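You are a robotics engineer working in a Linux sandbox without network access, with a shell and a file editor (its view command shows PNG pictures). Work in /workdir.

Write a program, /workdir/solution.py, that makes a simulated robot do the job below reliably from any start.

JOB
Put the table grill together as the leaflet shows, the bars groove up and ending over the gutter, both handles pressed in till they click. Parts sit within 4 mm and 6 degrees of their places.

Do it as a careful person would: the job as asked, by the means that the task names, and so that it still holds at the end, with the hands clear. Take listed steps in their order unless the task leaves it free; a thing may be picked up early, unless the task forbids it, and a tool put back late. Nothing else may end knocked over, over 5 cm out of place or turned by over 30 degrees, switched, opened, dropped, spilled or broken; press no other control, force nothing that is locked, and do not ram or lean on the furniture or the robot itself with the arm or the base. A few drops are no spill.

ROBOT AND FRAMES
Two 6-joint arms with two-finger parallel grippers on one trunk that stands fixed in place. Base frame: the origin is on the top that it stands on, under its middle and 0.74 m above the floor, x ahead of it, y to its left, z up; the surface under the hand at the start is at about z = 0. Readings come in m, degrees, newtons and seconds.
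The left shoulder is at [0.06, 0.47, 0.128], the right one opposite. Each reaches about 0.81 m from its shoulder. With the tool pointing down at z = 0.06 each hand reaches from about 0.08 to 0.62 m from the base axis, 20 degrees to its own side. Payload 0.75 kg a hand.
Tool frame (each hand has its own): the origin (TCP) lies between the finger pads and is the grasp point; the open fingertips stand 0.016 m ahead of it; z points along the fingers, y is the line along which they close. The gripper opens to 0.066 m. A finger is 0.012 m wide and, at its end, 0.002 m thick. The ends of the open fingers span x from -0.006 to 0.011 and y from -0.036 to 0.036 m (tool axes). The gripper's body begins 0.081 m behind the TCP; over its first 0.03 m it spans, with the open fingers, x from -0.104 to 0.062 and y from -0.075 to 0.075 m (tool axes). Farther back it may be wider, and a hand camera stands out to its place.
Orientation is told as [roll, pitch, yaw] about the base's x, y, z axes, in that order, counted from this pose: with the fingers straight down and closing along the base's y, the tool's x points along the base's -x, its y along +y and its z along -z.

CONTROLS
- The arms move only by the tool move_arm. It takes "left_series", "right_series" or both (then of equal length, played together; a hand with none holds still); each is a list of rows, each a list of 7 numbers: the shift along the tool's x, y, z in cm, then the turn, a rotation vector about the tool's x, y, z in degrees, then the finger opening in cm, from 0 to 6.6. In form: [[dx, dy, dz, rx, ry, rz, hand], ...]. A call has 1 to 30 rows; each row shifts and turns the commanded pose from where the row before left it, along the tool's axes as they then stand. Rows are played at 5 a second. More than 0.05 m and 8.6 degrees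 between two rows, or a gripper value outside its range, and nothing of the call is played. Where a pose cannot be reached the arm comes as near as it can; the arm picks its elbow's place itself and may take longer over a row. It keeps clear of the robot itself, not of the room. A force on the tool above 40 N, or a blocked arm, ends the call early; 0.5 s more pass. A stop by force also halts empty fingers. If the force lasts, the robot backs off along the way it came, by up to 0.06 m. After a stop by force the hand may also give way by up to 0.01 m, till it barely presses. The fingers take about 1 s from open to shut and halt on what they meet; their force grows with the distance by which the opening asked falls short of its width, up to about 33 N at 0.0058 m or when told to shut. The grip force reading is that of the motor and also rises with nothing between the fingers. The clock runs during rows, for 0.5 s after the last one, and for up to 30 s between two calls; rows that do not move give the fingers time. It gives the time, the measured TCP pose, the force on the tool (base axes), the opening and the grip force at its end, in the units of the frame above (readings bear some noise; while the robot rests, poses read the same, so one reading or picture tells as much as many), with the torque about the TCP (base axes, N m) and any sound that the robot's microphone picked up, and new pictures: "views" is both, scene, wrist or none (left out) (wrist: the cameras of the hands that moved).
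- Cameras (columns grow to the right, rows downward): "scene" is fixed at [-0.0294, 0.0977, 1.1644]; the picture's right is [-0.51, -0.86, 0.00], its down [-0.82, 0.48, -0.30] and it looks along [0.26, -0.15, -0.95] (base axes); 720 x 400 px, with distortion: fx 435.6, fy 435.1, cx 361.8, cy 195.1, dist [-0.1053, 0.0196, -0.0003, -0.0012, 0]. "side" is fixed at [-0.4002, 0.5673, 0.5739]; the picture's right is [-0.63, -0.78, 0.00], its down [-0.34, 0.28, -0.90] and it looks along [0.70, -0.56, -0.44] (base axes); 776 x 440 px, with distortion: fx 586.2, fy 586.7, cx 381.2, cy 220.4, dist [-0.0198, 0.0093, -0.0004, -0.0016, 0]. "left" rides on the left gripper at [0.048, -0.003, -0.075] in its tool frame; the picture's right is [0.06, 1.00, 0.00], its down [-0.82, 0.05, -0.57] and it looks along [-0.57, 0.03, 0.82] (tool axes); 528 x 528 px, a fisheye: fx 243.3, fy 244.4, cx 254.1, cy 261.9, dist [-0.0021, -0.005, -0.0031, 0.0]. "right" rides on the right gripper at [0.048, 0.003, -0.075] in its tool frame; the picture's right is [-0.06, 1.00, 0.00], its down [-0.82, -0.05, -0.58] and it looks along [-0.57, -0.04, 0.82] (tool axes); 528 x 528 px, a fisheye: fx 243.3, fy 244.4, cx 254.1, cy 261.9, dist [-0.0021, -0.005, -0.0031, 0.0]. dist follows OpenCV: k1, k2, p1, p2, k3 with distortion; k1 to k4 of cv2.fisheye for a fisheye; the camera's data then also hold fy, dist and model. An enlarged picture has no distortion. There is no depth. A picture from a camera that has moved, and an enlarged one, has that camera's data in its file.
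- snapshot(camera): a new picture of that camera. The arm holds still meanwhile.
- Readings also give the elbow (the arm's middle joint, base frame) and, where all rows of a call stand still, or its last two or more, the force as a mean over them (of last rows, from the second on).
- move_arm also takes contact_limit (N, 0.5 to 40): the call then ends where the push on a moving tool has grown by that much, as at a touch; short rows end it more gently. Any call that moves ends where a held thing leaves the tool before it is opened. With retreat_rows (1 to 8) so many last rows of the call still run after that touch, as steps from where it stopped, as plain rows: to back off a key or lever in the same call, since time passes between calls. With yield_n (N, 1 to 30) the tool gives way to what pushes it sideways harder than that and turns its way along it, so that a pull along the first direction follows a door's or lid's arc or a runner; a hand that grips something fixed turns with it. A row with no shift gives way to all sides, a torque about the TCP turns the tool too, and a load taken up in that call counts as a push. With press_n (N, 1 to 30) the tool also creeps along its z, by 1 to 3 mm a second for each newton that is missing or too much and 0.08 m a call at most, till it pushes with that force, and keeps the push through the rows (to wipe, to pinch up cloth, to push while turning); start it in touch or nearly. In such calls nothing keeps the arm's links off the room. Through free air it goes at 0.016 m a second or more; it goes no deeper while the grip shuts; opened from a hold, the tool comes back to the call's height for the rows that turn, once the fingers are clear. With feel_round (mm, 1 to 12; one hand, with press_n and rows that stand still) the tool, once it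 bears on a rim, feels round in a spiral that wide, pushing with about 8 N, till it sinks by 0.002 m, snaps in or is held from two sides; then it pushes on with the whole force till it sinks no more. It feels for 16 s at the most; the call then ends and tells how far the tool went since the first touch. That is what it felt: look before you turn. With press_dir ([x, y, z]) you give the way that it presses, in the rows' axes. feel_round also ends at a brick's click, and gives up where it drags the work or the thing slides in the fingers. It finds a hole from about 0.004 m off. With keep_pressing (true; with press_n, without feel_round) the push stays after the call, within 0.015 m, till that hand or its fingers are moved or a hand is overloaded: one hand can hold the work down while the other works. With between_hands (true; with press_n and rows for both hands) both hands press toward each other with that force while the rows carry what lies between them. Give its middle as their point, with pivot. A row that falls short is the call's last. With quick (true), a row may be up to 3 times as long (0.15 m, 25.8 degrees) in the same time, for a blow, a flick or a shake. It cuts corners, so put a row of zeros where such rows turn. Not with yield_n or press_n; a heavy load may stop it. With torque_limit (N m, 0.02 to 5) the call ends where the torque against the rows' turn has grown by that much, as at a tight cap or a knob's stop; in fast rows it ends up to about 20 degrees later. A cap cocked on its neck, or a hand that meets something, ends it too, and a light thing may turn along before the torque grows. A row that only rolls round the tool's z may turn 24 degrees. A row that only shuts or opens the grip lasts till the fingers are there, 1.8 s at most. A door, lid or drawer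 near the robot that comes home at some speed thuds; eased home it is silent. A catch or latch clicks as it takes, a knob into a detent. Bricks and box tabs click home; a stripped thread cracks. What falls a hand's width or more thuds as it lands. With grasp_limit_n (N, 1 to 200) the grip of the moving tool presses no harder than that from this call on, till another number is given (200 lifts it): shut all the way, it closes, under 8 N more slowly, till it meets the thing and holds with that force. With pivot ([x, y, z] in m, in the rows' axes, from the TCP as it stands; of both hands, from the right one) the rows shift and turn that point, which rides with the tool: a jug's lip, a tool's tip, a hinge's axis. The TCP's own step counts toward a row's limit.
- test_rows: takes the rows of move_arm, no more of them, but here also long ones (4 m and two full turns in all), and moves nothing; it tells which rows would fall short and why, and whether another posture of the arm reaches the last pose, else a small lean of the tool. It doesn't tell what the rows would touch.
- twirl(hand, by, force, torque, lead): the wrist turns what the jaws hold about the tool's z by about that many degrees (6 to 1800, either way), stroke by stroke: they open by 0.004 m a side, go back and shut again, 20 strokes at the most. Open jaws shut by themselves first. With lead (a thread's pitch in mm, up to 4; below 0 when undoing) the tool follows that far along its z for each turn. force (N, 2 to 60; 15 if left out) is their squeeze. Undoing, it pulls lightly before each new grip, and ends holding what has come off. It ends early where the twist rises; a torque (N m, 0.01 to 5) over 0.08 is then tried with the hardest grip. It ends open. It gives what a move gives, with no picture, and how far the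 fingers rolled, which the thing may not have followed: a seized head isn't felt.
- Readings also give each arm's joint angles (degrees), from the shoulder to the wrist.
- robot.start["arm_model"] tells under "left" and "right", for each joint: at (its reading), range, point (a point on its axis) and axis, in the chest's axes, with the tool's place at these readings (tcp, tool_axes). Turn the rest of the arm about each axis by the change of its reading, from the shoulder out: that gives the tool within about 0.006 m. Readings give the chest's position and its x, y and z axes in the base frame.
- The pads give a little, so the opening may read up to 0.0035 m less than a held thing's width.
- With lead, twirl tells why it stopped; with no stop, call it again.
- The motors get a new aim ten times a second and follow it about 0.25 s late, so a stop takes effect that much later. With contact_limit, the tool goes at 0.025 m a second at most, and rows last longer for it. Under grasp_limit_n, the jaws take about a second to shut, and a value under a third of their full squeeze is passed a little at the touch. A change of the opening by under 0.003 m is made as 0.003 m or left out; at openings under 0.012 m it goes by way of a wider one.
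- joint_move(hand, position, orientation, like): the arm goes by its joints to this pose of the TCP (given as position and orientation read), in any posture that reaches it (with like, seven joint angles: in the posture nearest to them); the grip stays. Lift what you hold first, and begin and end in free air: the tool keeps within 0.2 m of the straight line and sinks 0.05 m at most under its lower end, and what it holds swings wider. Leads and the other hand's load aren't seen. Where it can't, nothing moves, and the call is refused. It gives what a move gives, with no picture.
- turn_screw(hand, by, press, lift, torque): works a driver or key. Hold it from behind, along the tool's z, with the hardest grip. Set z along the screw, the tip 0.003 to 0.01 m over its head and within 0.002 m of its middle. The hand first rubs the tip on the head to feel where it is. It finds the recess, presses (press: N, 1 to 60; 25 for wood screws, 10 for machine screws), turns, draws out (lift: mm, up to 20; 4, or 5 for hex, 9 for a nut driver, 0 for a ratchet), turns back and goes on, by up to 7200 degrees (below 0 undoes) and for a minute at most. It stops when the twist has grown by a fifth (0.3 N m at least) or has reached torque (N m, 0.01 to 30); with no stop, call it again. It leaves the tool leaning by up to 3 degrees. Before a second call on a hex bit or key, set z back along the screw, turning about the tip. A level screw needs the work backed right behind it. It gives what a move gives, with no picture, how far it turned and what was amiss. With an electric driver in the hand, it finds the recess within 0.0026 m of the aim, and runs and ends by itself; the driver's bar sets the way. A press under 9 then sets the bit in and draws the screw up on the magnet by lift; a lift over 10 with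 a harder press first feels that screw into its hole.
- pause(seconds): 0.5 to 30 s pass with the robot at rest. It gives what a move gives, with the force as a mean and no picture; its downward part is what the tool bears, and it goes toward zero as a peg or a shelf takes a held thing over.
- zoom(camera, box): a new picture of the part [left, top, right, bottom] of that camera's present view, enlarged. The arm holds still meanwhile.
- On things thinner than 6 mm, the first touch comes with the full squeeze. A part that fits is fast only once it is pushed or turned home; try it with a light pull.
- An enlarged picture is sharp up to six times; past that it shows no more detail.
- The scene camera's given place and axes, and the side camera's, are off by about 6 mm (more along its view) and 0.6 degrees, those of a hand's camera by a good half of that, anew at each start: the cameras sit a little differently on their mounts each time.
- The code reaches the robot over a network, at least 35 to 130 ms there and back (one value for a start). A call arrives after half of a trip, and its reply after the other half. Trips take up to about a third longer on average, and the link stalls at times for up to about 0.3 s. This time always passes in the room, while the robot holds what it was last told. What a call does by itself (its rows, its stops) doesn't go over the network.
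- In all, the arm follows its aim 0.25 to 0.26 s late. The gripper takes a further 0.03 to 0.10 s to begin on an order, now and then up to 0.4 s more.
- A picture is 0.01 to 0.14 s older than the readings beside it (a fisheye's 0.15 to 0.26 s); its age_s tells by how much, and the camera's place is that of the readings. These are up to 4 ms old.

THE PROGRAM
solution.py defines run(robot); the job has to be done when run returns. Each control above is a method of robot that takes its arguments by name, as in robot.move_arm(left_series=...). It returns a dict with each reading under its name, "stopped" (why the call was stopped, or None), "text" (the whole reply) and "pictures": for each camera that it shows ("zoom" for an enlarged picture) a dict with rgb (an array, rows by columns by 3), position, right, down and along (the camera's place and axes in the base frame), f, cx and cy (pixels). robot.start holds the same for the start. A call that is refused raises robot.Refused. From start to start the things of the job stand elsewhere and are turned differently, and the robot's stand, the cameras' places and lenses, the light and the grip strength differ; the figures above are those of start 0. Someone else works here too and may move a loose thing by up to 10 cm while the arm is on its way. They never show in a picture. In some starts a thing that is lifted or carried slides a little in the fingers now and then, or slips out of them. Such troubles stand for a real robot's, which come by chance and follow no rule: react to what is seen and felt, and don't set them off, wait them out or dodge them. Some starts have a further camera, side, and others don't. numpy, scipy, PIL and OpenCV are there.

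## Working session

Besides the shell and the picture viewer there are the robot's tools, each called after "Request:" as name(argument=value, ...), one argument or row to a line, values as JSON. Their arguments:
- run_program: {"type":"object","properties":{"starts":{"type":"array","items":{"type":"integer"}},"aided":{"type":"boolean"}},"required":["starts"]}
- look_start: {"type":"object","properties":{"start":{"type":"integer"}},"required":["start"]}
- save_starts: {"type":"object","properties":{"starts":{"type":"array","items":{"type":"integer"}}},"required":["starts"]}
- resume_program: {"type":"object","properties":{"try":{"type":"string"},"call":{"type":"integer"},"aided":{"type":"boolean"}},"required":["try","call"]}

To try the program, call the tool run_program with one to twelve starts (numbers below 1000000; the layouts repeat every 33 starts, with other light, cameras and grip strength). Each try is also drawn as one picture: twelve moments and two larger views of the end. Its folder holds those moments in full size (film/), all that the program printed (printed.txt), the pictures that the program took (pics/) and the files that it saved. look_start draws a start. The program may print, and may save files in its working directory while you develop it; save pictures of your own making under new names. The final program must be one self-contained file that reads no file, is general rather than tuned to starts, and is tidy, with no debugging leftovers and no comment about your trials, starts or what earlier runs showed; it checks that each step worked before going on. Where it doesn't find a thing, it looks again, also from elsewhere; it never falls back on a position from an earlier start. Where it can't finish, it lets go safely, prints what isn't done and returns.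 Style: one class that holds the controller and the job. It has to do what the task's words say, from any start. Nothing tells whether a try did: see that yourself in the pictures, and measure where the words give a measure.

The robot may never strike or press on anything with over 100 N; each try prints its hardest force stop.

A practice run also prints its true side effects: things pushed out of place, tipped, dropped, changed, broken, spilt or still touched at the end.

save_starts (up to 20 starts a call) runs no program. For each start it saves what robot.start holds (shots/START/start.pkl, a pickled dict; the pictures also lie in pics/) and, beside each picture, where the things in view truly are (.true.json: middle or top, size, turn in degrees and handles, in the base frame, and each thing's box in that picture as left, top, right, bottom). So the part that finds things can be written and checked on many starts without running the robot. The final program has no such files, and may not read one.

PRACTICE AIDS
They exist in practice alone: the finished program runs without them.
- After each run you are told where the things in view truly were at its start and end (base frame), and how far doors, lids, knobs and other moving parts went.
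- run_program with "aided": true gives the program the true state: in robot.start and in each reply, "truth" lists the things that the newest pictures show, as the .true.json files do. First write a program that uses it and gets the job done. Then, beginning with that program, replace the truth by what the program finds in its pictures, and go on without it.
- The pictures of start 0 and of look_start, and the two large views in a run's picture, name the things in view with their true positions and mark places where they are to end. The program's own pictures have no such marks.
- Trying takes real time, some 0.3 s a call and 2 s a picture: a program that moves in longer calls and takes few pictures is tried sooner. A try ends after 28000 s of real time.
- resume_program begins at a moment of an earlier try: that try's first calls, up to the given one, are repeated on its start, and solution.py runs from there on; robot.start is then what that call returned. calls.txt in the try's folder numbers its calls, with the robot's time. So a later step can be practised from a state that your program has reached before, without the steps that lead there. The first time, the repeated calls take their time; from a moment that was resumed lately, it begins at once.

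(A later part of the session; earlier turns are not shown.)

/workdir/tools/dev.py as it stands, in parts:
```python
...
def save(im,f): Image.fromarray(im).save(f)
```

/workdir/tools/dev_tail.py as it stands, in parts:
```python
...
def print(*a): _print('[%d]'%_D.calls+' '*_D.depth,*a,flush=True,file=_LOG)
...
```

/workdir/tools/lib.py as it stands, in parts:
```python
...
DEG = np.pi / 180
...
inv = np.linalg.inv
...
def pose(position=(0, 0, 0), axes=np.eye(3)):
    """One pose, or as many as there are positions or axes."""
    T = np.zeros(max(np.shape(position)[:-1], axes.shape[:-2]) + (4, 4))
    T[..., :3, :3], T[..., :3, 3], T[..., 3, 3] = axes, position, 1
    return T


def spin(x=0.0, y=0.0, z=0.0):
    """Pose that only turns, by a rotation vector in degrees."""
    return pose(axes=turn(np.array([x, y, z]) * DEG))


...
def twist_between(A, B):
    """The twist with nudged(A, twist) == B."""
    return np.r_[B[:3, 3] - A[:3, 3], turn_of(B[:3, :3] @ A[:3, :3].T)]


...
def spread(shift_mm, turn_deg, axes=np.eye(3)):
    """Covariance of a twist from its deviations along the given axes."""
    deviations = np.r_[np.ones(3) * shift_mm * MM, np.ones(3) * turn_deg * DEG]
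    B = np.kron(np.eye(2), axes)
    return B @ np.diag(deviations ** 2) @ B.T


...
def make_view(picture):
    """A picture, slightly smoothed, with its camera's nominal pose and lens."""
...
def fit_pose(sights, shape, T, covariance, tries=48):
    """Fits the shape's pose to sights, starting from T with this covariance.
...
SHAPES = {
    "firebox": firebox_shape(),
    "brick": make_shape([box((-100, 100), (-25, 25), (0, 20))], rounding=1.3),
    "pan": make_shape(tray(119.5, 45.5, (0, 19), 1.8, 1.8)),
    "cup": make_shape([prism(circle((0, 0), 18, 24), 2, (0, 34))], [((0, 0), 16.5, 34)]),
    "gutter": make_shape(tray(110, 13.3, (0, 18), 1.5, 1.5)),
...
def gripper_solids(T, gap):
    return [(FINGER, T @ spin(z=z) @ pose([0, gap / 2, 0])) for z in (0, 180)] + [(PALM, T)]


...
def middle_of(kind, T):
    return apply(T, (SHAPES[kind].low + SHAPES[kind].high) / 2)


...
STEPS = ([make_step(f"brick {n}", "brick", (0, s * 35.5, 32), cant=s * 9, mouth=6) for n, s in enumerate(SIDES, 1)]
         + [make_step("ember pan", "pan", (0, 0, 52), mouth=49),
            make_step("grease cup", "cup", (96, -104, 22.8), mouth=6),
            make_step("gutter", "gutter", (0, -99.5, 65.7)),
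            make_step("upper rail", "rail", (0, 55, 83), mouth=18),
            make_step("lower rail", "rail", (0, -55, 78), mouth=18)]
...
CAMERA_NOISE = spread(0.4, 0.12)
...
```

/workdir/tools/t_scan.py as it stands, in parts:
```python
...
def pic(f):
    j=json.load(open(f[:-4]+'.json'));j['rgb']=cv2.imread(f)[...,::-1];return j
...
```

View /workdir/runs/050_start187/film.png

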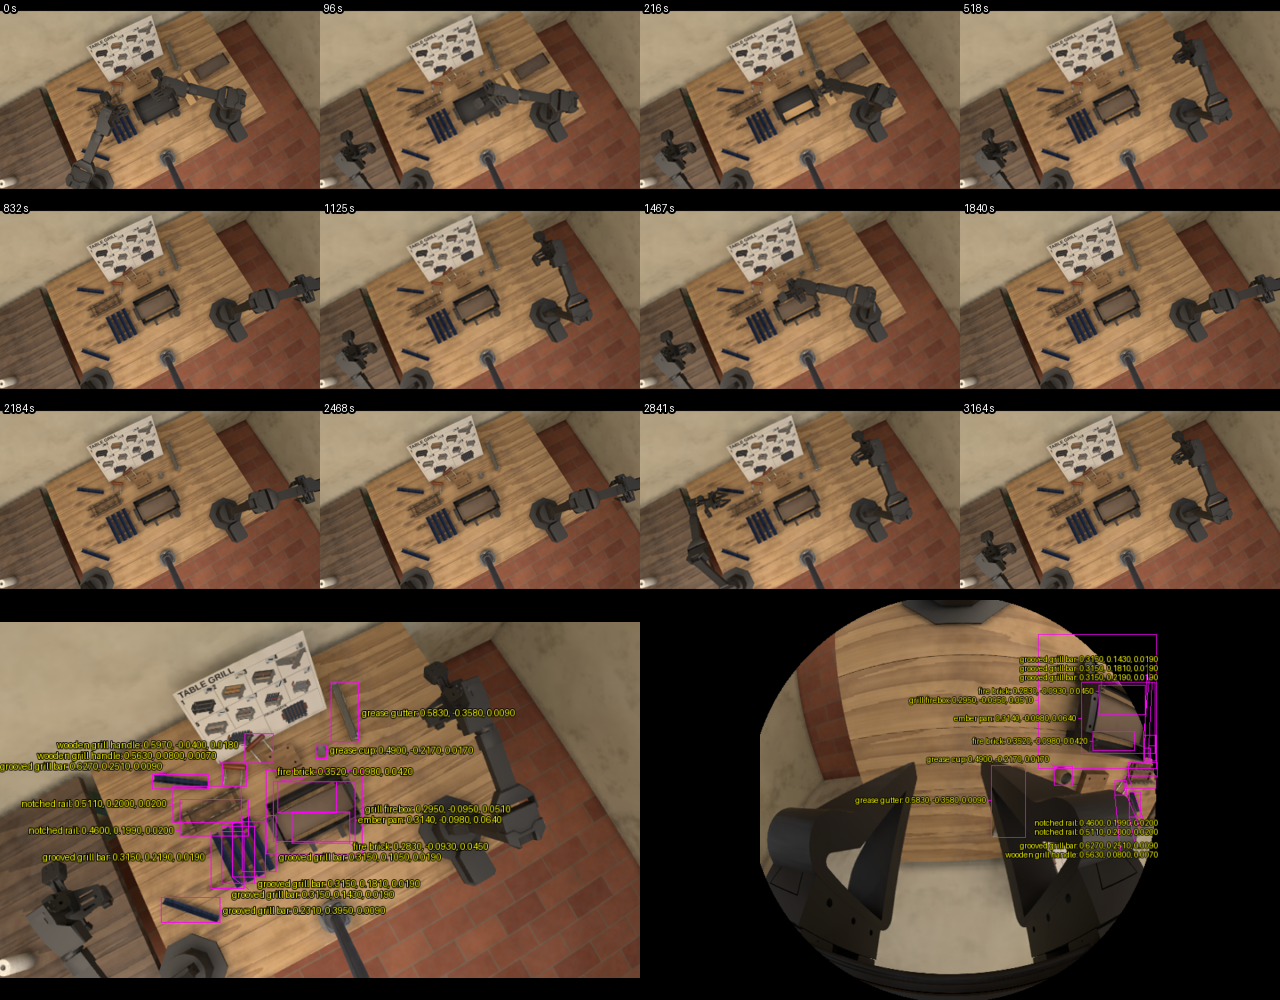

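```bash
cd /workdir && cat src/e_steps.py && cat src/b_parts.py && ls runs/050_start187 && ls runs/050_start187/pics | wc -l && sed -n 1,5p runs/050_start187/calls.txt | cut -c1-250
```

```text
# ---------------------------------------------------------------- the leaflet's steps, and ways to hold the parts

def make_step(name, kind, place, slope=0.0, cant=0.0, mouth=8.0, yaw=0.0):
    """A part's seat in the firebox. It is let go canted about its lower edge; its guides begin `mouth` higher.

    Before that it hovers clear of the guides and, but for the cup that hangs outside, of the firebox's rim.
    """
    seat = pose(np.array(place) * MM) @ spin(x=slope) @ spin(z=yaw)
    edge = pose([0, -np.sign(cant) * SHAPES[kind].high[1], 0])
    return Record(name=name, kind=kind, seat=seat, loose=seat @ edge @ spin(x=cant) @ inv(edge), mouth=mouth * MM,
                  lead=np.sign(cant) * np.array([0, 2.5 * MM, 0]), care={"handle": 3, "bar": 2}.get(kind, 1),
                  hover=max(0 if kind == "cup" else 125 - place[2], mouth + 25) * MM)


STEPS = ([make_step(f"brick {n}", "brick", (0, s * 35.5, 32), cant=s * 9, mouth=6) for n, s in enumerate(SIDES, 1)]
         + [make_step("ember pan", "pan", (0, 0, 52), mouth=49),
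            make_step("grease cup", "cup", (96, -104, 22.8), mouth=6),
            make_step("gutter", "gutter", (0, -99.5, 65.7)),
            make_step("upper rail", "rail", (0, 55, 83), mouth=18),
            make_step("lower rail", "rail", (0, -55, 78), mouth=18)]
         + [make_step(f"bar {n}", "bar", (x, -7.6, 99), slope=2.6, yaw=90) for n, x in enumerate(NOTCHES, 1)]
         + [make_step(f"handle {n}", "handle", (s * 134, 0, 130.8), mouth=20.5, yaw=90)
            for n, s in enumerate(SIDES, 1)])

# The parts that bar the way to a part once they are in.
COVERS = {"brick": ("pan",), "pan": ("rail",), "cup": ("gutter",), "gutter": ("bar",), "rail": ("bar",)}
# Pinches across a part's length: y and z of the fingertips, the hand's roll about x, the width (mm), and a cost.
PINCHES = {
    "brick": [(0, 7, 0, 50, 0), (0, 9, 10, 50, 5), (0, 9, -10, 50, 5), (0, 12.5, 12, 50, 12), (0, 12.5, -12, 50, 12)]
             + [(s * 10, 10, -s * 90, 20, 1) for s in SIDES],
    "pan": [(s * 44.6, 5.5, 0, 1.8, 0) for s in SIDES],
    "cup": [(0, 14, 0, 36, 0), (0, 22, 0, 36, 1), (0, 20, 180, 36, 1)],
    "gutter": [(0, 5, 0, 26.6, 0), (0, 13, 180, 26.6, 0)] + [(s * 12.55, 5.5, 0, 1.5, 0.2) for s in SIDES]
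              + [(-s * 4, 9, -s * 90, 18, 1) for s in SIDES],
    "rail": [(0, 9, 0, 4, 0), (0, 21, 180, 4, 0), (0, 19, 0, 4, 8)] + [(-s * 2, 15, -s * 90, 30, 0) for s in SIDES],
    "bar": [(0, 3.5, 0, 24, 0), (0, 7.5, 0, 24, 2.5), (0, 21, 180, 24, 0.5)]
           + [(-s * 7.1, 8.2, -s * 44, 21.5, 4) for s in SIDES],
    "handle": [(6 * np.sin(r * DEG), -6 * np.cos(r * DEG), r, 18.4, (r / 90) ** 2 / 2) for r in range(-135, 136, 15)],
}
# Pinches across a handle's peg: the place along it (mm), and a cost.
PEG_PINCHES = ((-25, 4), (-52, 6))
# Places along the part (mm), and the distance from its middle that costs one point.
SLIDES = {"brick": ((0, 10, 20), 10), "pan": ((0, 25, 50), 25), "cup": ((0,), 1), "gutter": ((0, 25, 50), 35),
          "rail": ((0, 38, 76), 45), "bar": ((0, 20, 40, 60), 35), "handle": ((0, 12, 28), 20)}


@functools.cache
def symmetries(kind):
    """Changes of a part's pose that leave it looking the same."""
    turns = [spin(z=z) for z in range(0, 360, 15 if kind == "cup" else 180)]
    if kind == "brick":
        turns += [pose([0, 0, 20 * MM]) @ spin(x=180) @ T for T in turns]
    return np.array(turns)


@functools.cache
def grasps_of(kind):
    """Tool poses in the part's frame at which a hand can close on it; those that a symmetry links form a family."""
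    slides, scale = SLIDES[kind]
    slides = sorted({s * x for x in slides for s in SIDES})
    tilts = range(-40, 41, 20) if kind == "handle" else range(-60, 61, 5 if kind == "cup" else 10)
    pinches = [(pose(np.array([x, y, z]) * MM) @ spin(x=roll + 180), width,
                cost + (x / scale) ** 2 * (8 if kind == "rail" and roll % 180 else 1))
               for (y, z, roll, width, cost), x in itertools.product(PINCHES[kind], slides)]
    if kind == "handle":
        pinches += [(pose(np.array([28, 0, z]) * MM) @ spin(y=90) @ spin(x=roll) @ pose([0, 0, 5 * MM]), 6, cost)
                    for z, cost in PEG_PINCHES for roll in (60, 75, 90, 105, 120, -60, -75, -90, -105, -120)]
    rows = []
    for (T, width, cost), tilt, flip in itertools.product(pinches, tilts, (0, 180)):
        back = 6 * abs(np.sin(tilt * DEG)) + 8 * np.cos(tilt * DEG)
        T = T @ pose([0, 0, -back * MM]) @ spin(y=tilt) @ spin(z=flip) @ pose([0, 0, -8 * MM])
        rows.append((T, width * MM, cost + (tilt / 30) ** 2))
    T, width, cost = map(np.array, zip(*rows))
    part = [(SHAPES[kind], np.eye(4))]
    wide, shut = (clearance(gripper_spheres(T, gap), part, 0.005) for gap in (width + 0.01, width))
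    fits = np.flatnonzero((wide > 2 * MM) & (shut > (-0.3 if kind == "handle" else -3) * MM))
    T = (symmetries(kind)[:, None] @ T[fits]).reshape(-1, 4, 4)
    _, first, number = np.unique(T.round(5).reshape(-1, 16) + 0.0, axis=0, return_index=True, return_inverse=True)
    family, source = number.reshape(-1, len(fits)).min(0)[first % len(fits)], fits[first % len(fits)]
    return Record(T=T[first], width=width[source], cost=cost[source], family=family)


def crowding(kind, T, width, options):
    """The cost of closing a second hand at each of the grasps `options` while one holds the part at T."""
    grasps = grasps_of(kind)
    tools, holder = grasps.T[options], gripper_solids(T, width + 0.012)
    room = np.minimum(clearance(gripper_spheres(tools, grasps.width[options] + 0.012), holder, 0.015),
                      clearance(wake_spheres(tools, backed(tools)), holder, 0.015) + 0.003)
    return np.where(room > 0.006, (0.015 - room) / 0.005, np.inf)


def mismatch(kind, T, goal):
    """The distance and the angle by which a part lies off a goal, whichever way round."""
    angles = [norm(twist_between(T, G)[3:]) for G in goal @ symmetries(kind)]
    angle = np.arccos(min(T[:3, 2] @ goal[:3, 2], 1)) if kind == "cup" else min(angles)
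    return norm(middle_of(kind, T) - middle_of(kind, goal)), angle


def rolled(kind, T, eye):
    """A part's pose, and its other rests about the same axis, which look much the same from a distant eye."""
    rolls = {"bar": (0, 41, -41, 90, -90), "gutter": (0, 90, -90), "rail": (0, 90, -90),
             "handle": (0, 45, -45, 66, -66, 85, -85, 108, -108)}.get(kind, ())
    mark = np.zeros(3) if kind == "handle" else middle_of(kind, np.eye(4))
    ray, poses = apply(T, mark) - eye, [T]
    for roll in rolls:
        R = level(T) @ rest_pose(kind, roll, 0)
        R = shifted(R, eye + ray * (apply(R, mark)[2] - eye[2]) / ray[2] - apply(R, mark))
        if np.dot(mismatch(kind, R, T), (200, 5)) > 1:
            poses.append(R)
    return poses
# ---------------------------------------------------------------- the grill's parts and their stands (mm)

NOTCHES = (-95, -57, -19, 19, 57, 95)
SIDES = (-1, 1)


def firebox_shape():
    """Its origin is on the table under the body's middle; the gutter's side is -y, the cup's end +x."""
    solids = tray(125, 80, (28, 92), 3, 4)
    solids += [box((-101, 101), (-9.3, 9.3), (32, 36)), prism(circle((96, -104), 22, 24), 2, (18, 28.7))]
    rings = [((96, -104), 18.6, 28.7)]
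    for s in SIDES:
        solids += [box((s * 125, s * 143), (-40, 40), (64, 88)),
                   box((s * 101, s * 105), (-61.5, 61.5), (32, 38)),
                   box((-105, 105), (s * 61.5, s * 65.5), (32, 38)),
                   box((s * 42, s * 58), (-80, -117), (62.6, 65.7)),
                   box((s * 42, s * 58), (-114, -117), (65.7, 73.7)),
                   box((s * 42, s * 58), (-80, -85), (65.7, 73.7))]
        for t, top, floor in ((1, 101, 83), (-1, 96, 78)):
            rings.append(((s * 134, t * 28), 3.2, 88))
            for u in SIDES:
                post = [(t * 55 + u * y, z) for y, z in ((2.5, 50), (6.5, 50), (6.5, top), (4.5, top), (2.5, top - 4))]
                solids.append(prism(post, 0, (s * 115, s * 122)))
            solids.append(box((s * 115, s * 122), (t * 52.5, t * 57.5), (floor - 6, floor)))
            hip = box((s * 100, s * 118), (t * 55, t * 73), (28,))
            solids.append(np.vstack([hip, hip + [s * 8, t * 8, -28]]))
    return make_shape(solids, rings)


def bar_shape():
    solids = []
    for s in SIDES:
        solids += [prism([(0, 0), (s * 12, 10.4), (s * 10.5, 11.3), (0, 2)], 0, (-95, 95)),
                   prism([(s * 12, 10.4), (s * 12, 18), (s * 10.5, 18), (s * 10.5, 11.3)], 0, (-95, 95))]
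    return make_shape(solids)


def comb(half_length, height, depth, ends, chamfer=0):
    """A strip with six notches."""
    low = height - depth
    solids = [prism([(a, 0), (b, 0), (b, low), (b - 12.5, height), (a + 12.5, height), (a, low)], 1, ends)
              for a, b in zip(NOTCHES, NOTCHES[1:])]
    for s in SIDES:
        outline = [(95, 0), (half_length - chamfer, 0), (half_length, chamfer), (half_length, height),
                   (107.5, height), (95, low)]
        solids.append(prism([(s * x, z) for x, z in outline], 1, ends))
    return solids


def handle_shape():
    """Its origin is the middle of the grip; the pegs point along -z."""
    solids = [np.vstack([prism(circle((0, 0), 9.2), 0, (-36.7, 36.7)), prism(circle((0, 0), 7), 0, (-40, 40))])]
    for s in SIDES:
        centre = (s * 28, 0)
        peg = np.vstack([prism(circle(centre, 3, 16), 2, (-5, -58.8)), prism(circle(centre, 1.7, 16), 2, (-62.3,))])
        solids += [peg, prism(circle(centre, 6, 16), 2, (-42.3, -38.3))]
    return make_shape(solids, step=7)


def rail_rack_shape():
    solids = [box((-100, 100), (-40, 40), (0, 5))]
    solids += [box((s * 72, s * 88), y, (5, 15.5)) for s in SIDES for y in ((-40, -27.8), (-22.2, 22.2), (27.8, 40))]
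    return make_shape(solids)


SHAPES = {
    "firebox": firebox_shape(),
    "brick": make_shape([box((-100, 100), (-25, 25), (0, 20))], rounding=1.3),
    "pan": make_shape(tray(119.5, 45.5, (0, 19), 1.8, 1.8)),
    "cup": make_shape([prism(circle((0, 0), 18, 24), 2, (0, 34))], [((0, 0), 16.5, 34)]),
    "gutter": make_shape(tray(110, 13.3, (0, 18), 1.5, 1.5)),
    "rail": make_shape(comb(121, 30, 11.15, (-2, 2), 3)),
    "bar": bar_shape(),
    "handle": handle_shape(),
    "rail rack": rail_rack_shape(),
    "bar rack": make_shape(comb(122, 21, 11.15, (-60, -50)) + comb(122, 21, 11.15, (50, 60))
                           + [box((-8, 8), (-50, 50), (0, 5))]),
    "block": make_shape([box((-45, 45), (-50, 50), (0, 24))],
                        [((s * 28, t * 33), 3.4, 24) for s in SIDES for t in SIDES]),
    "leaflet": make_shape([prism([(0, 0), (3, 0), (152, 257), (149, 257)], 1, (-215, 215))], step=20),
}
calls.txt
film
film.png
pics
printed.txt
solution.py
1128
1 4.5 s move_arm
2 8.9 s move_arm
3 13.1 s move_arm
4 17.4 s move_arm
5 17.5 s snapshot
```

```bash
cd /workdir && awk '$2>120 && $2<330' runs/050_start187/calls.txt | awk '{printf "%s:%s:%s ", $1,$2,$4}' | fold -w 200; echo; ls runs/050_start187/pics | grep -v json | sed -n 1,110p | tr '\n' ' '
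```

```text
49:124.7:move_arm 50:124.8:snapshot 51:129.2:move_arm 52:132.9:move_arm 53:133.1:snapshot 54:135.7:move_arm 55:135.9:snapshot 56:140.1:move_arm 57:140.2:snapshot 58:142.1:move_arm 59:144.4:move_arm 60
:145.2:move_arm 61:146.8:move_arm 62:149.5:move_arm 63:153.4:move_arm 64:157.2:move_arm 65:161.4:move_arm 66:165.2:move_arm 67:165.3:snapshot 68:165.5:zoom 69:165.7:snapshot 70:167.5:move_arm 71:170.1
:move_arm 72:171.0:move_arm 73:172.0:move_arm 74:172.8:move_arm 75:174.7:move_arm 76:176.3:move_arm 77:177.8:move_arm 78:178.6:move_arm 79:179.4:move_arm 80:181.1:move_arm 81:182.9:move_arm 82:183.7:m
ove_arm 83:185.2:move_arm 84:188.0:move_arm 85:188.1:snapshot 86:188.4:zoom 87:188.5:snapshot 88:192.8:move_arm 89:196.2:move_arm 90:199.9:move_arm 91:201.2:move_arm 92:201.3:snapshot 93:204.7:move_ar
m 94:204.8:snapshot 95:205.0:zoom 96:209.1:move_arm 97:209.2:snapshot 98:211.1:move_arm 99:211.9:move_arm 100:214.2:move_arm 101:215.0:move_arm 102:215.8:move_arm 103:217.5:move_arm 104:220.1:move_arm
 105:225.6:move_arm 106:230.9:move_arm 107:231.1:snapshot 108:231.3:zoom 109:231.4:snapshot 110:233.1:move_arm 111:235.7:move_arm 112:236.6:move_arm 113:237.4:move_arm 114:238.2:move_arm 115:240.1:mov
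e_arm 116:241.7:move_arm 117:243.6:move_arm 118:245.6:move_arm 119:248.0:move_arm 120:248.9:move_arm 121:250.3:move_arm 122:253.2:move_arm 123:253.3:snapshot 124:253.6:zoom 125:253.7:snapshot 126:258.
3:move_arm 127:261.8:move_arm 128:261.9:snapshot 129:267.1:move_arm 130:271.4:move_arm 131:272.7:move_arm 132:272.8:snapshot 133:278.4:move_arm 134:278.5:snapshot 135:280.6:move_arm 136:280.8:snapshot
 137:283.1:move_arm 138:288.6:move_arm 139:288.7:snapshot 140:290.7:move_arm 141:291.5:move_arm 142:292.4:move_arm 143:294.6:move_arm 144:295.4:move_arm 145:296.3:move_arm 146:297.7:move_arm 147:300.4
:move_arm 148:304.3:move_arm 149:308.1:move_arm 150:312.3:move_arm 151:316.4:move_arm 152:316.5:snapshot 153:316.7:snapshot 154:318.6:move_arm 155:320.2:move_arm 156:321.1:move_arm 157:321.9:move_arm 
158:322.9:move_arm 159:324.8:move_arm 160:326.6:move_arm 161:328.5:move_arm 
000_left.png 000_right.png 000_scene.png 000_side.png 007_scene.png 008_zoom.png 009_zoom.png 010_zoom.png 011_zoom.png 012_zoom.png 013_zoom.png 014_zoom.png 015_zoom.png 016_zoom.png 017_zoom.png 022_left.png 025_left.png 027_left.png 030_left.png 033_left.png 035_left.png 038_left.png 040_left.png 046_right.png 049_right.png 052_right.png 054_right.png 057_right.png 059_right.png 062_right.png 064_right.png 068_right.png 070_right.png 073_right.png 085_left.png 086_zoom.png 087_right.png 1000_zoom.png 1001_zoom.png 1004_left.png 1006_left.png 1011_right.png 1013_right.png 1016_right.png 1018_right.png 1019_zoom.png 1021_right.png 1022_zoom.png 1024_right.png 1028_right.png 1038_right.png 1039_zoom.png 1042_right.png 1043_zoom.png 1047_scene.png 1048_zoom.png 1049_zoom.png 1050_zoom.png 1051_zoom.png 1052_zoom.png 1053_zoom.png 1054_zoom.png 1055_zoom.png 1056_zoom.png 1057_zoom.png 105_left.png 1060_left.png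 1062_left.png 1066_right.png 1068_right.png 106_zoom.png 1071_right.png 1073_right.png 1075_right.png 1077_right.png 1078_zoom.png 107_right.png 1080_right.png 1083_left.png 1084_zoom.png 1086_left.png 1088_left.png 1090_left.png 1106_scene.png 1107_zoom.png 1108_zoom.png 1109_zoom.png 1110_zoom.png 1111_zoom.png 1112_zoom.png 1113_zoom.png 1114_zoom.png 1115_zoom.png 1116_zoom.png 1120_left.png 1122_left.png 1126_right.png 1128_right.png 1131_left.png 1133_left.png 1135_left.png 1137_left.png 113_right.png 1149_left.png 1151_left.png 1153_left.png 1154_zoom.png 1159_scene.png 1160_zoom.png 1161_zoom.png 
```

```bash
cd /workdir && grep -n "def fit_near" -A28 src/*.py; grep -n "def fit_pose" -A75 src/*.py | cut -d- -f3- | head -120
```

```text
src/d_find.py:206:def fit_near(sights, kind, T, deviation):
src/d_find.py-207-    """Fits a part that should lie at T, but may have slid along its length, or, if it is a handle, have rolled."""
src/d_find.py-208-    shape = SHAPES[kind]
src/d_find.py-209-    fit = fit_pose(sights, shape, T, spread(deviation, deviation))
src/d_find.py-210-    rivals = [fit_pose(sights, shape, start, spread(2.5, 2), 16) for start in slid(T) if fit.firmness < 0.66]
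src/d_find.py-211-    rivals = [rival for rival in rivals if rival.firmness > max(fit.firmness + 0.12, 0.55)]
src/d_find.py-212-    for roll in (-30, -15, 15, 30) if kind == "handle" else ():
src/d_find.py-213-        rival = fit_pose(sights, shape, fit.T @ spin(x=roll), spread(2.5, (7, 2, 2), T[:3, :3]), 16)
src/d_find.py-214-        rivals += [rival] * int(conviction(rival) > 1.2 * abs(conviction(fit)))
src/d_find.py-215-    return max([fit] + rivals, key=conviction)
src/d_find.py-216-
src/d_find.py-217-
src/d_find.py-218-def resting_spread(kind, T):
src/d_find.py-219-    """How far a guessed pose may be off."""
src/d_find.py-220-    if kind == "handle":
src/d_find.py-221-        return spread((3, 3, 3), (12, 6, 6), T[:3, :3])
src/d_find.py-222-    return spread((2.5, 2.5, 1), (8, 1, 1.5) if kind == "bar" else (1.5, 1, 1.5), T[:3, :3])
src/d_find.py-223-
src/d_find.py-224-
src/d_find.py-225-def find_leaflet(chart, firebox):
src/d_find.py-226-    """The leaflet's board, from the sharp straight edge beyond the firebox at which a broad field of white begins."""
src/d_find.py-227-    white = (likeness("leaflet", chart.colour) > 0.3) * chart.shown.astype(np.float32)
src/d_find.py-228-    nearest, boards = round(chart_pixels(chart, apply(firebox.T, SHAPES["firebox"].corners))[:, 1].max()), []
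src/d_find.py-229-    for yaw in range(-12, 13):
src/d_find.py-230-        shear = np.array([[1, 0, 0], [0, 1, 0]]) + np.tan(yaw * DEG) * np.outer([0, 1], [-1, 0, white.shape[1] / 2])
src/d_find.py-231-        band = cv2.warpAffine(white, shear, white.shape[::-1], flags=cv2.WARP_INVERSE_MAP)
src/d_find.py-232-        band = cv2.blur(band, (round(0.42 / (CELL / 2)), 1), borderType=cv2.BORDER_CONSTANT)
src/d_find.py-233-        before, after, field = (cv2.blur(band, (1, rows), anchor=(0, row)) for rows, row in ((6, 5), (6, 0), (60, 0)))
src/d_find.py-234-        steps = ((after - before) * (field > 0.4))[nearest:]
src/a_geom.py:322:def fit_pose(sights, shape, T, covariance, tries=48):
    """Fits the shape's pose to sights, starting from T with this covariance.

    A sight holds a view, its camera's pose, the doubt in that pose (or None) and what blocks the view. Gives the
    pose, what the pictures tell about it, and the share of the pieces that lie on edges: in all, in each sight, and
    (as firmness) in the direction of shift where it is least.
    """
    rng, blocks = np.random.default_rng(0), [covariance]
    mixes = np.tile(np.eye(6, 6 + 6 * sum(sight.doubt is not None for sight in sights)), (len(sights), 1, 1))
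    for sight, mix in zip(sights, mixes):
        if sight.doubt is not None:
            mix[:, 6 * len(blocks):6 * len(blocks) + 6] = np.eye(6)
            from_camera = lever((T - sight.camera)[:3, 3])
            blocks.append(from_camera @ sight.doubt @ from_camera.T)
    prior = search = block_diag(*blocks)
    state = np.zeros(len(prior))
    result = Record(T=T, information=np.zeros((6, 6)), support=0.0, each=np.zeros(len(sights)), count=0, firmness=0.0)
    for count in (tries, max(tries // 2, 1), 1):
        batches = []
        for number, (sight, mix) in enumerate(zip(sights, mixes)):
            apparent = nudged(T, mix @ state)
            mid, half = seen_pieces(sight, shape, apparent)
            if len(mid):
                batch = measure_edges(sight.view, sight.camera, mid, half, apparent[:3, 3], mix @ search @ mix.T)
                batch.jacobian, batch.sight = batch.jacobian @ mix, np.full(len(mid), number)
                batches.append(batch)
        if not batches:
            return result
        found = Record(**{name: np.concatenate([getattr(b, name) for b in batches]) for name in vars(batches[0])})
        change, information = solve_edges(found, -state, prior, search, count, rng)
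        state, search = state + change, inv(inv(prior) + information / 30)
        fit = agree(found, change, 0.9)[0]
        held, every = (np.bincount(found.sight, w, len(sights)) for w in (fit * found.weight, found.weight))
        push = found.jacobian[:, :2] / (norm(found.jacobian[:, :3], axis=1)[:, None] + 1e-9)
        shares = np.linalg.solve((push.T * found.weight) @ push + 0.5 * np.eye(2), (push.T * fit * found.weight) @ push)
        result = Record(T=nudged(T, state[:6]), information=information[:6, :6], count=every.sum(),
                        support=held.sum() / (every.sum() + 1e-9), each=(held + 1.5) / (every + 3),
                        firmness=np.linalg.eigvals(shares).real.min())
    return result
```

```bash
cd /workdir && ls runs/050_start187/pics | grep -v json | sort -n | sed -n 35,75p | tr '\n' ' '; python3 - <<'E'
from PIL import Image
import os
d='runs/050_start187/pics/'
fs=sorted([f for f in os.listdir(d) if f.endswith('png')],key=lambda f:int(f.split('_')[0]))
fs=[f for f in fs if 105<=int(f.split('_')[0])<=165][:15]
print(fs)
W=Image.new('RGB',(5*380,3*380))
from PIL import ImageDraw
for i,f in enumerate(fs):
    im=Image.open(d+f).convert('RGB').resize((380,380));ImageDraw.Draw(im).text((4,4),f,fill='yellow');W.paste(im,(i%5*380,i//5*380))
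W.save('/tmp/m187.png')
E
```

```text
085_left.png 086_zoom.png 087_right.png 105_left.png 106_zoom.png 107_right.png 113_right.png 116_right.png 117_zoom.png 119_right.png 131_left.png 132_zoom.png 133_right.png 148_left.png 149_zoom.png 150_right.png 154_left.png 159_right.png 161_right.png 163_right.png 167_right.png 181_left.png 182_right.png 210_left.png 211_right.png 217_right.png 219_right.png 223_right.png 233_left.png 234_zoom.png 235_right.png 264_left.png 265_zoom.png 266_right.png 272_right.png 274_right.png 278_right.png 288_left.png 289_zoom.png 290_right.png 307_left.png ['105_left.png', '106_zoom.png', '107_right.png', '113_right.png', '116_right.png', '117_zoom.png', '119_right.png', '131_left.png', '132_zoom.png', '133_right.png', '148_left.png', '149_zoom.png', '150_right.png', '154_left.png', '159_right.png']
```

View /tmp/m187.png

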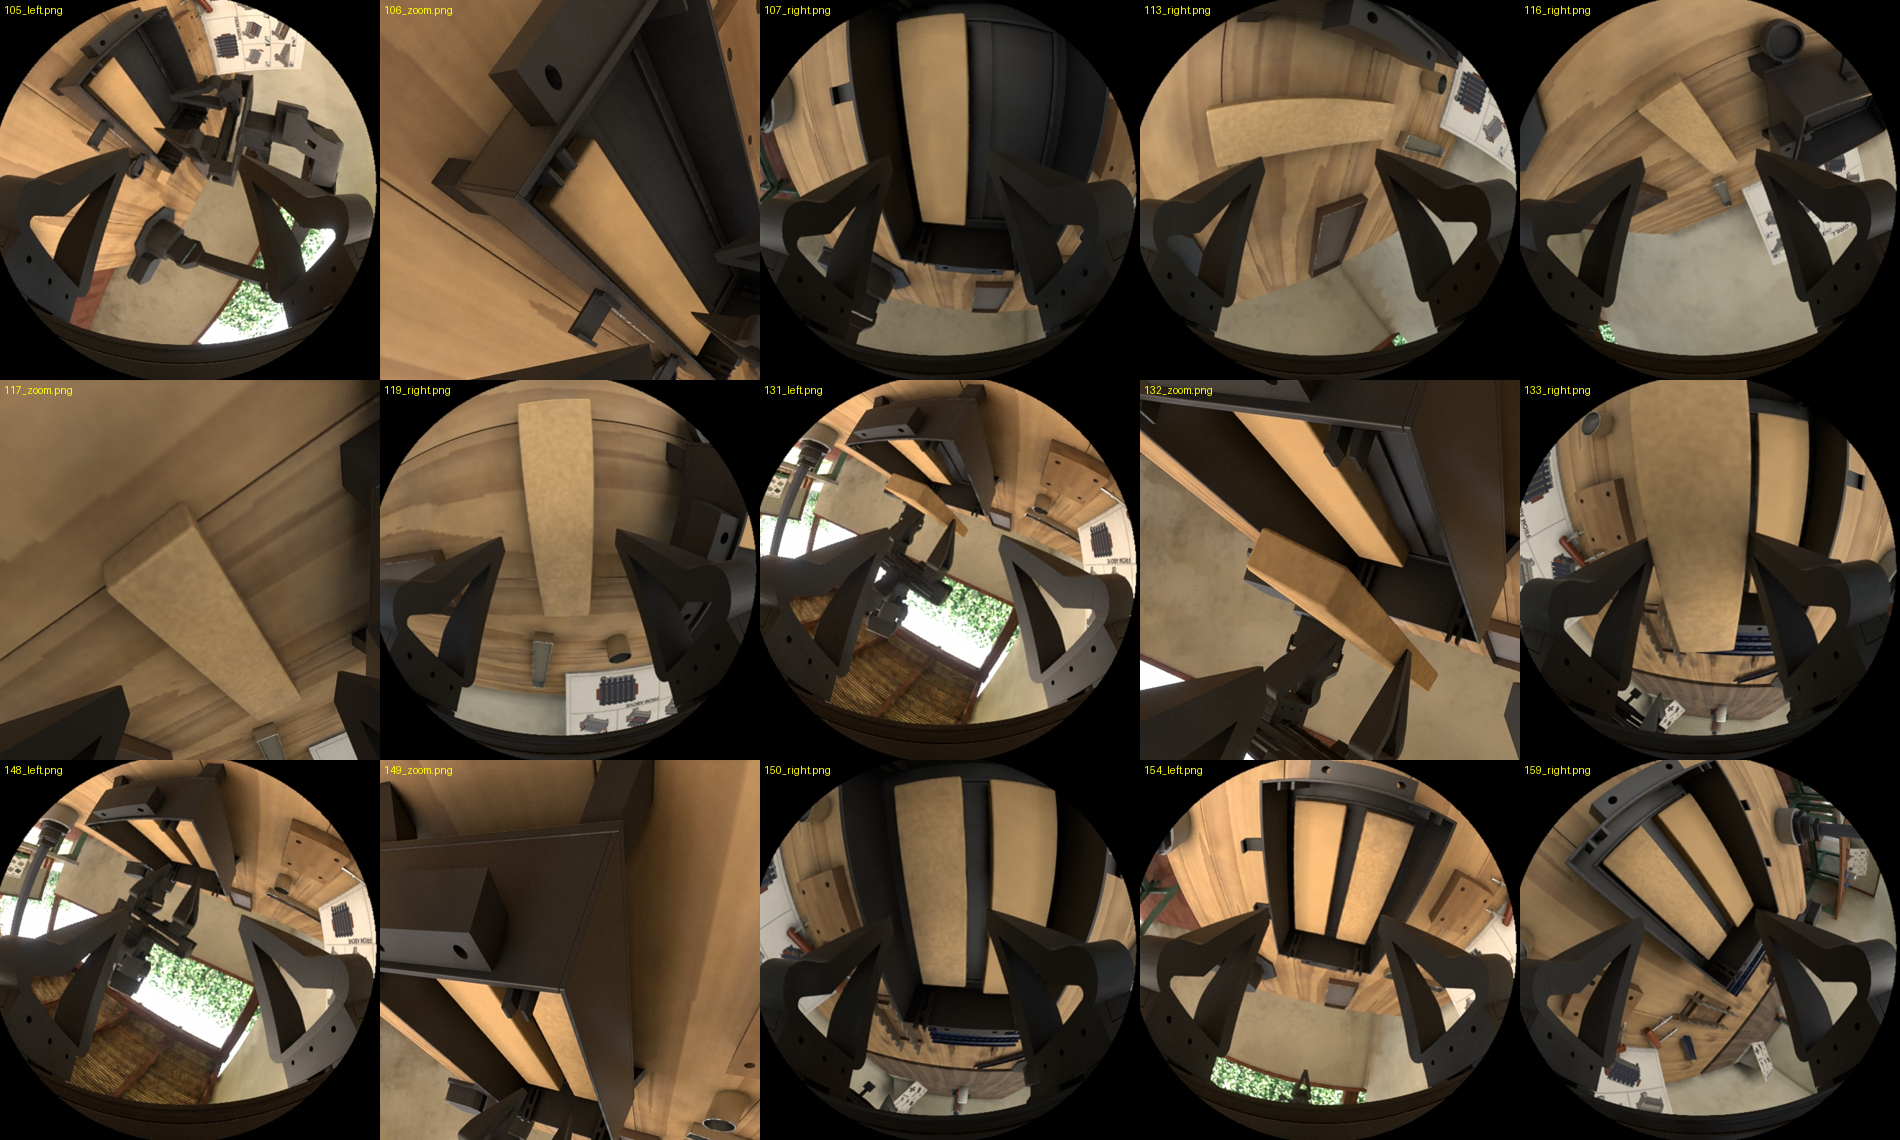

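```bash
cd /workdir && sed -n 1,40p tools/t_scan.py; cat runs/050_start187/pics/107_right.json; grep -n "def make_view" -A22 src/a_geom.py; grep -n "def gripper_solids" -A14 src/*.py; grep -n "def conviction" -A6 src/*.py;  grep -n "def spread" -A8 src/*.py
```

```text
"""t_scan.py RUN idx [idx..]: surveys the scans that begin at these picture numbers; overlay in /tmp/scan.png"""
import sys,glob,json;sys.path.insert(0,'/workdir/tools')
from lib import *
np.set_printoptions(precision=0,suppress=True,linewidth=200)
def pic(f):
    j=json.load(open(f[:-4]+'.json'));j['rgb']=cv2.imread(f)[...,::-1];return j
def scan(run,n):
    d='/workdir/runs/%s/pics/'%run;views=[make_view(pic(d+'%03d_scene.png'%n))]
    while glob.glob(d+'%03d_zoom.png'%(n+1)): n+=1;views.append(make_view(pic(d+'%03d_zoom.png'%n)))
    return make_chart(views,*TABLE)
def top(c,things):
    im,_=top_view(c.views,*TABLE);im=np.ascontiguousarray(np.clip(np.exp(im),0,255).astype(np.uint8)[...,::-1])
    for t in things:
        S=SHAPES[t.kind]
        for p in chart_pixels(c,apply(t.T,S.mid)): cv2.circle(im,(int(p[0]),int(p[1])),0,(0,255,0) if t.kind!='leaflet' else (255,0,255),-1)
    return im[::-1,::-1]
def tell(t): return '%s%s:%.2f'%(t.kind,middle_of(t.kind,t.T)*1e3,getattr(t,'score',0))
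if __name__=='__main__':
    ims=[];leaf=[]
    for n in sys.argv[2:]:
        c=scan(sys.argv[1],int(n));fb=survey(c,{'firebox':1},leaf);print(n,[tell(t) for t in fb],np.degrees(np.arctan2(fb[0].T[1,0],fb[0].T[0,0])).round())
        leaf=leaf or find_leaflet(c,fb[0]);print(' leaf',[t.T[:3,3]*1e3 for t in leaf])
        f=survey(c,STOCK,leaf+fb);print(' ',' '.join(map(tell,f)));ims.append(top(c,leaf+fb+f))
    cv2.imwrite('/tmp/scan.png',np.vstack(ims))
{"position": [0.3126, -0.0422, 0.184], "right": [0.9883, -0.0658, -0.1379], "down": [0.0266, -0.8142, 0.58], "along": [-0.1504, -0.5769, -0.8028], "f": 243.3, "cx": 254.1, "cy": 261.9, "fy": 244.4, "dist": [-0.0021, -0.005, -0.0031, 0.0], "model": "fisheye", "age_s": 0.181}180:def make_view(picture):
181-    """A picture, slightly smoothed, with its camera's nominal pose and lens."""
182-    u, _, vt = np.linalg.svd(np.column_stack([picture["right"], picture["down"], picture["along"]]))
183-    rgb = np.asarray(picture["rgb"], np.float32)
184-    return Record(image=cv2.GaussianBlur(rgb + 16, (0, 0), 0.6),
185-                  T=pose(picture["position"], u @ vt), f=np.array([picture["f"], picture.get("fy", picture["f"])]),
186-                  centre=np.array([picture["cx"], picture["cy"]]), dist=picture.get("dist"),
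187-                  fisheye=picture.get("model") == "fisheye", size=np.array(rgb.shape[1::-1]), explained=None)
188-
189-
190-def project(view, points):
191-    """Pixels of points given in the camera's frame."""
192-    xy, z = points[..., :2], points[..., 2:]
193-    if view.fisheye:
194-        r = norm(xy, axis=-1, keepdims=True) + 1e-12
195-        angle = np.minimum(np.arctan2(r, z), 1.6)
196-        xy = xy / r * angle * np.polyval([*view.dist[::-1], 1], angle ** 2)
197-    else:
198-        xy = xy / np.maximum(z, 1e-3)
199-        if view.dist is not None:
200-            k1, k2, p1, p2, k3 = view.dist
201-            xy = np.clip(xy, -1.5, 1.5)
202-            r2 = (xy ** 2).sum(-1, keepdims=True)
src/c_arm.py:150:def gripper_solids(T, gap):
src/c_arm.py-151-    return [(FINGER, T @ spin(z=z) @ pose([0, gap / 2, 0])) for z in (0, 180)] + [(PALM, T)]
src/c_arm.py-152-
src/c_arm.py-153-
src/c_arm.py-154-def link_solids(arm, q):
src/c_arm.py-155-    _, axes, points = forward(arm, q)
src/c_arm.py-156-    links = []
src/c_arm.py-157-    for start, end in ((points[1], points[2]), (points[2], points[3])):
src/c_arm.py-158-        along = (end - start) / norm(end - start)
src/c_arm.py-159-        links.append((LINK, pose(start, np.column_stack([np.cross(axes[1], along), axes[1], along]))))
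src/c_arm.py-160-    return links
src/c_arm.py-161-
src/c_arm.py-162-
src/c_arm.py-163-def forearm_spheres(arm, q):
src/c_arm.py-164-    points = forward(arm, q)[2]
src/d_find.py:196:def conviction(fit):
src/d_find.py-197-    """How far a fit stands out from what chance edges would give."""
src/d_find.py-198-    return ((fit.support + fit.firmness) / 2 - 0.3) * fit.count
src/d_find.py-199-
src/d_find.py-200-
src/d_find.py-201-def slid(T):
src/d_find.py-202-    """Poses shifted along a part's length, which few of its edges would show."""
src/a_geom.py:73:def spread(shift_mm, turn_deg, axes=np.eye(3)):
src/a_geom.py-74-    """Covariance of a twist from its deviations along the given axes."""
src/a_geom.py-75-    deviations = np.r_[np.ones(3) * shift_mm * MM, np.ones(3) * turn_deg * DEG]
src/a_geom.py-76-    B = np.kron(np.eye(2), axes)
src/a_geom.py-77-    return B @ np.diag(deviations ** 2) @ B.T
src/a_geom.py-78-
src/a_geom.py-79-
src/a_geom.py-80-def lever(arm):
src/a_geom.py-81-    """Matrix that carries a twist from one point to the point `arm` away from it."""
```

```bash
cd /workdir && export OMP_NUM_THREADS=1 && cat > tools/t_brick.py <<'E'
"""t_brick.py RUN fbx fby yaw  pics-groups...: fits bricks against the firebox"""
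import sys,glob,json;sys.path.insert(0,'/workdir/tools')
from lib import *
from t_scan import pic
np.set_printoptions(precision=1,suppress=True,linewidth=200)
def load(run,n):
    return make_view(pic(glob.glob('/workdir/runs/%s/pics/%03d_*.png'%(run,n))[0]))
EYE={'left':([0.048,-0.003,-0.075],[0.06,1,0],[-0.82,0.05,-0.57],[-0.57,0.03,0.82]),'right':([0.048,0.003,-0.075],[-0.06,1,0],[-0.82,-0.05,-0.58],[-0.57,-0.04,0.82])}
def sight(run,n,FB,bricks,gap=0.06):
    v=load(run,n);f=glob.glob('/workdir/runs/%s/pics/%03d_*.png'%(run,n))[0];e=EYE['left' if 'left' in f else 'right']
    u,_,vt=np.linalg.svd(np.column_stack(e[1:]));tool=v.T@inv(pose(e[0],u@vt));hands=gripper_solids(tool,gap)
    s=Record(view=v,camera=v.T,doubt=None,hands=hands,blockers=hands+bricks)
    fit=fit_pose([s],SHAPES['firebox'],FB,spread(10,3),600);fit=fit_pose([s],SHAPES['firebox'],fit.T,spread(1.5,.5),48)
    M=FB@inv(fit.T);s.camera=M@v.T;s.doubt=CAMERA_NOISE;s.hands=[(a,M@T) for a,T in hands];s.fb=fit
    return s
if __name__=='__main__':
    run=sys.argv[1];x,y,yaw=map(float,sys.argv[2:5]);FB=pose([x,y,0])@spin(z=yaw)@pose([0,.0227,0])
    br=[(SHAPES['brick'],FB@s.seat) for s in STEPS[:2]]
    for g in sys.argv[5:]:
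        ss=[sight(run,int(n),FB,br) for n in g.split(',')];print(g,'firebox support',[round(s.fb.support,2) for s in ss])
        for k in (0,1):
            for s in ss: s.blockers=s.hands+[(SHAPES['firebox'],FB),br[1-k]]
            for name,T0,dev in (('seat',br[k][1],3),('seat',br[k][1],2),('outer up',br[k][1]@pose([0,0,.003])@spin(x=(-7,7)[k]),2),('inner up',br[k][1]@pose([0,0,.002])@spin(x=(5,-5)[k]),2),('+x up',br[k][1]@pose([0.002,0,.003])@spin(y=-1.7),2),('-x up',br[k][1]@pose([-0.002,0,.003])@spin(y=1.7),2)):
                f=fit_pose(ss,SHAPES['brick'],T0,spread(dev,dev));d=inv(br[k][1])@f.T
                print('  brick',k+1,name,dev,'mid',(middle_of('brick',d)-[0,0,.01])*1e3,'rot',twist_between(np.eye(4),d)[3:]/DEG,'sup %.2f firm %.2f n %d'%(f.support,f.firmness,f.count))
E
python3 tools/t_brick.py 050_start187 0.299 -0.095 -91 105,107 154,159
```

```text
105,107 firebox support [np.float64(0.71), np.float64(0.69)]
  brick 1 seat 3 mid [-1.2  0.4  2.5] rot [-2.   1.5  0.1] sup 0.86 firm 0.82 n 129
  brick 1 seat 2 mid [-1.2  0.4  2.4] rot [-1.9  1.5  0. ] sup 0.86 firm 0.82 n 130
  brick 1 outer up 2 mid [-1.1  0.5  2.5] rot [-0.7  1.5 -0. ] sup 0.88 firm 0.81 n 103
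  brick 1 inner up 2 mid [-1.2  0.5  2.6] rot [-1.5  1.5  0. ] sup 0.86 firm 0.83 n 126
  brick 1 +x up 2 mid [-1.   0.4  2.6] rot [-2.   1.4  0.1] sup 0.86 firm 0.82 n 132
  brick 1 -x up 2 mid [-1.3  0.4  2.6] rot [-2.   1.5  0. ] sup 0.86 firm 0.82 n 133
  brick 2 seat 3 mid [ 0.3 -2.4  1.3] rot [4.8 0.6 0.1] sup 0.59 firm 0.50 n 80
  brick 2 seat 2 mid [ 0.2 -2.4  1.3] rot [4.1 0.5 0.2] sup 0.57 firm 0.49 n 81
  brick 2 outer up 2 mid [-0.3 -1.7  0.8] rot [ 6.6 -0.2  0.1] sup 0.60 firm 0.50 n 78
  brick 2 inner up 2 mid [ 1.9 -1.8  1.5] rot [-2.6  2.   1.2] sup 0.50 firm 0.48 n 88
  brick 2 +x up 2 mid [ 0.4 -2.3  1.5] rot [4.3 0.5 0.2] sup 0.58 firm 0.48 n 82
  brick 2 -x up 2 mid [-1.9 -1.4  1.3] rot [-1.1  1.2  0.8] sup 0.50 firm 0.35 n 84
154,159 firebox support [np.float64(0.7), np.float64(0.72)]
  brick 1 seat 3 mid [-1.3  0.3  2.8] rot [-1.2  1.6  0.1] sup 0.86 firm 0.74 n 138
  brick 1 seat 2 mid [-1.3  0.3  2.6] rot [-1.2  1.6  0.1] sup 0.87 firm 0.77 n 139
  brick 1 outer up 2 mid [-1.3  0.2  2.8] rot [-1.7  1.6  0.1] sup 0.86 firm 0.77 n 138
  brick 1 inner up 2 mid [-1.2  0.4  2.9] rot [-0.8  1.6  0.1] sup 0.85 firm 0.73 n 140
  brick 1 +x up 2 mid [-1.   0.4  3. ] rot [-1.1  1.5  0.1] sup 0.85 firm 0.74 n 140
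  brick 1 -x up 2 mid [-1.4  0.3  2.9] rot [-1.2  1.6  0.1] sup 0.86 firm 0.75 n 138
  brick 2 seat 3 mid [ 1.4 -0.1  1.1] rot [ 3.8 -0.5  0.1] sup 0.86 firm 0.72 n 120
  brick 2 seat 2 mid [ 1.3 -0.3  1.2] rot [ 3.7 -0.4  0.1] sup 0.87 firm 0.72 n 121
  brick 2 outer up 2 mid [ 1.4 -0.   1.4] rot [ 4.5 -0.4  0.1] sup 0.85 firm 0.66 n 121
  brick 2 inner up 2 mid [ 1.3 -0.4  1.3] rot [ 3.2 -0.4  0.1] sup 0.86 firm 0.69 n 127
  brick 2 +x up 2 mid [ 1.5 -0.2  1.2] rot [ 3.5 -0.5  0.1] sup 0.86 firm 0.72 n 120
  brick 2 -x up 2 mid [ 1.2 -0.2  1.3] rot [ 3.5 -0.3  0.1] sup 0.85 firm 0.68 n 121
```

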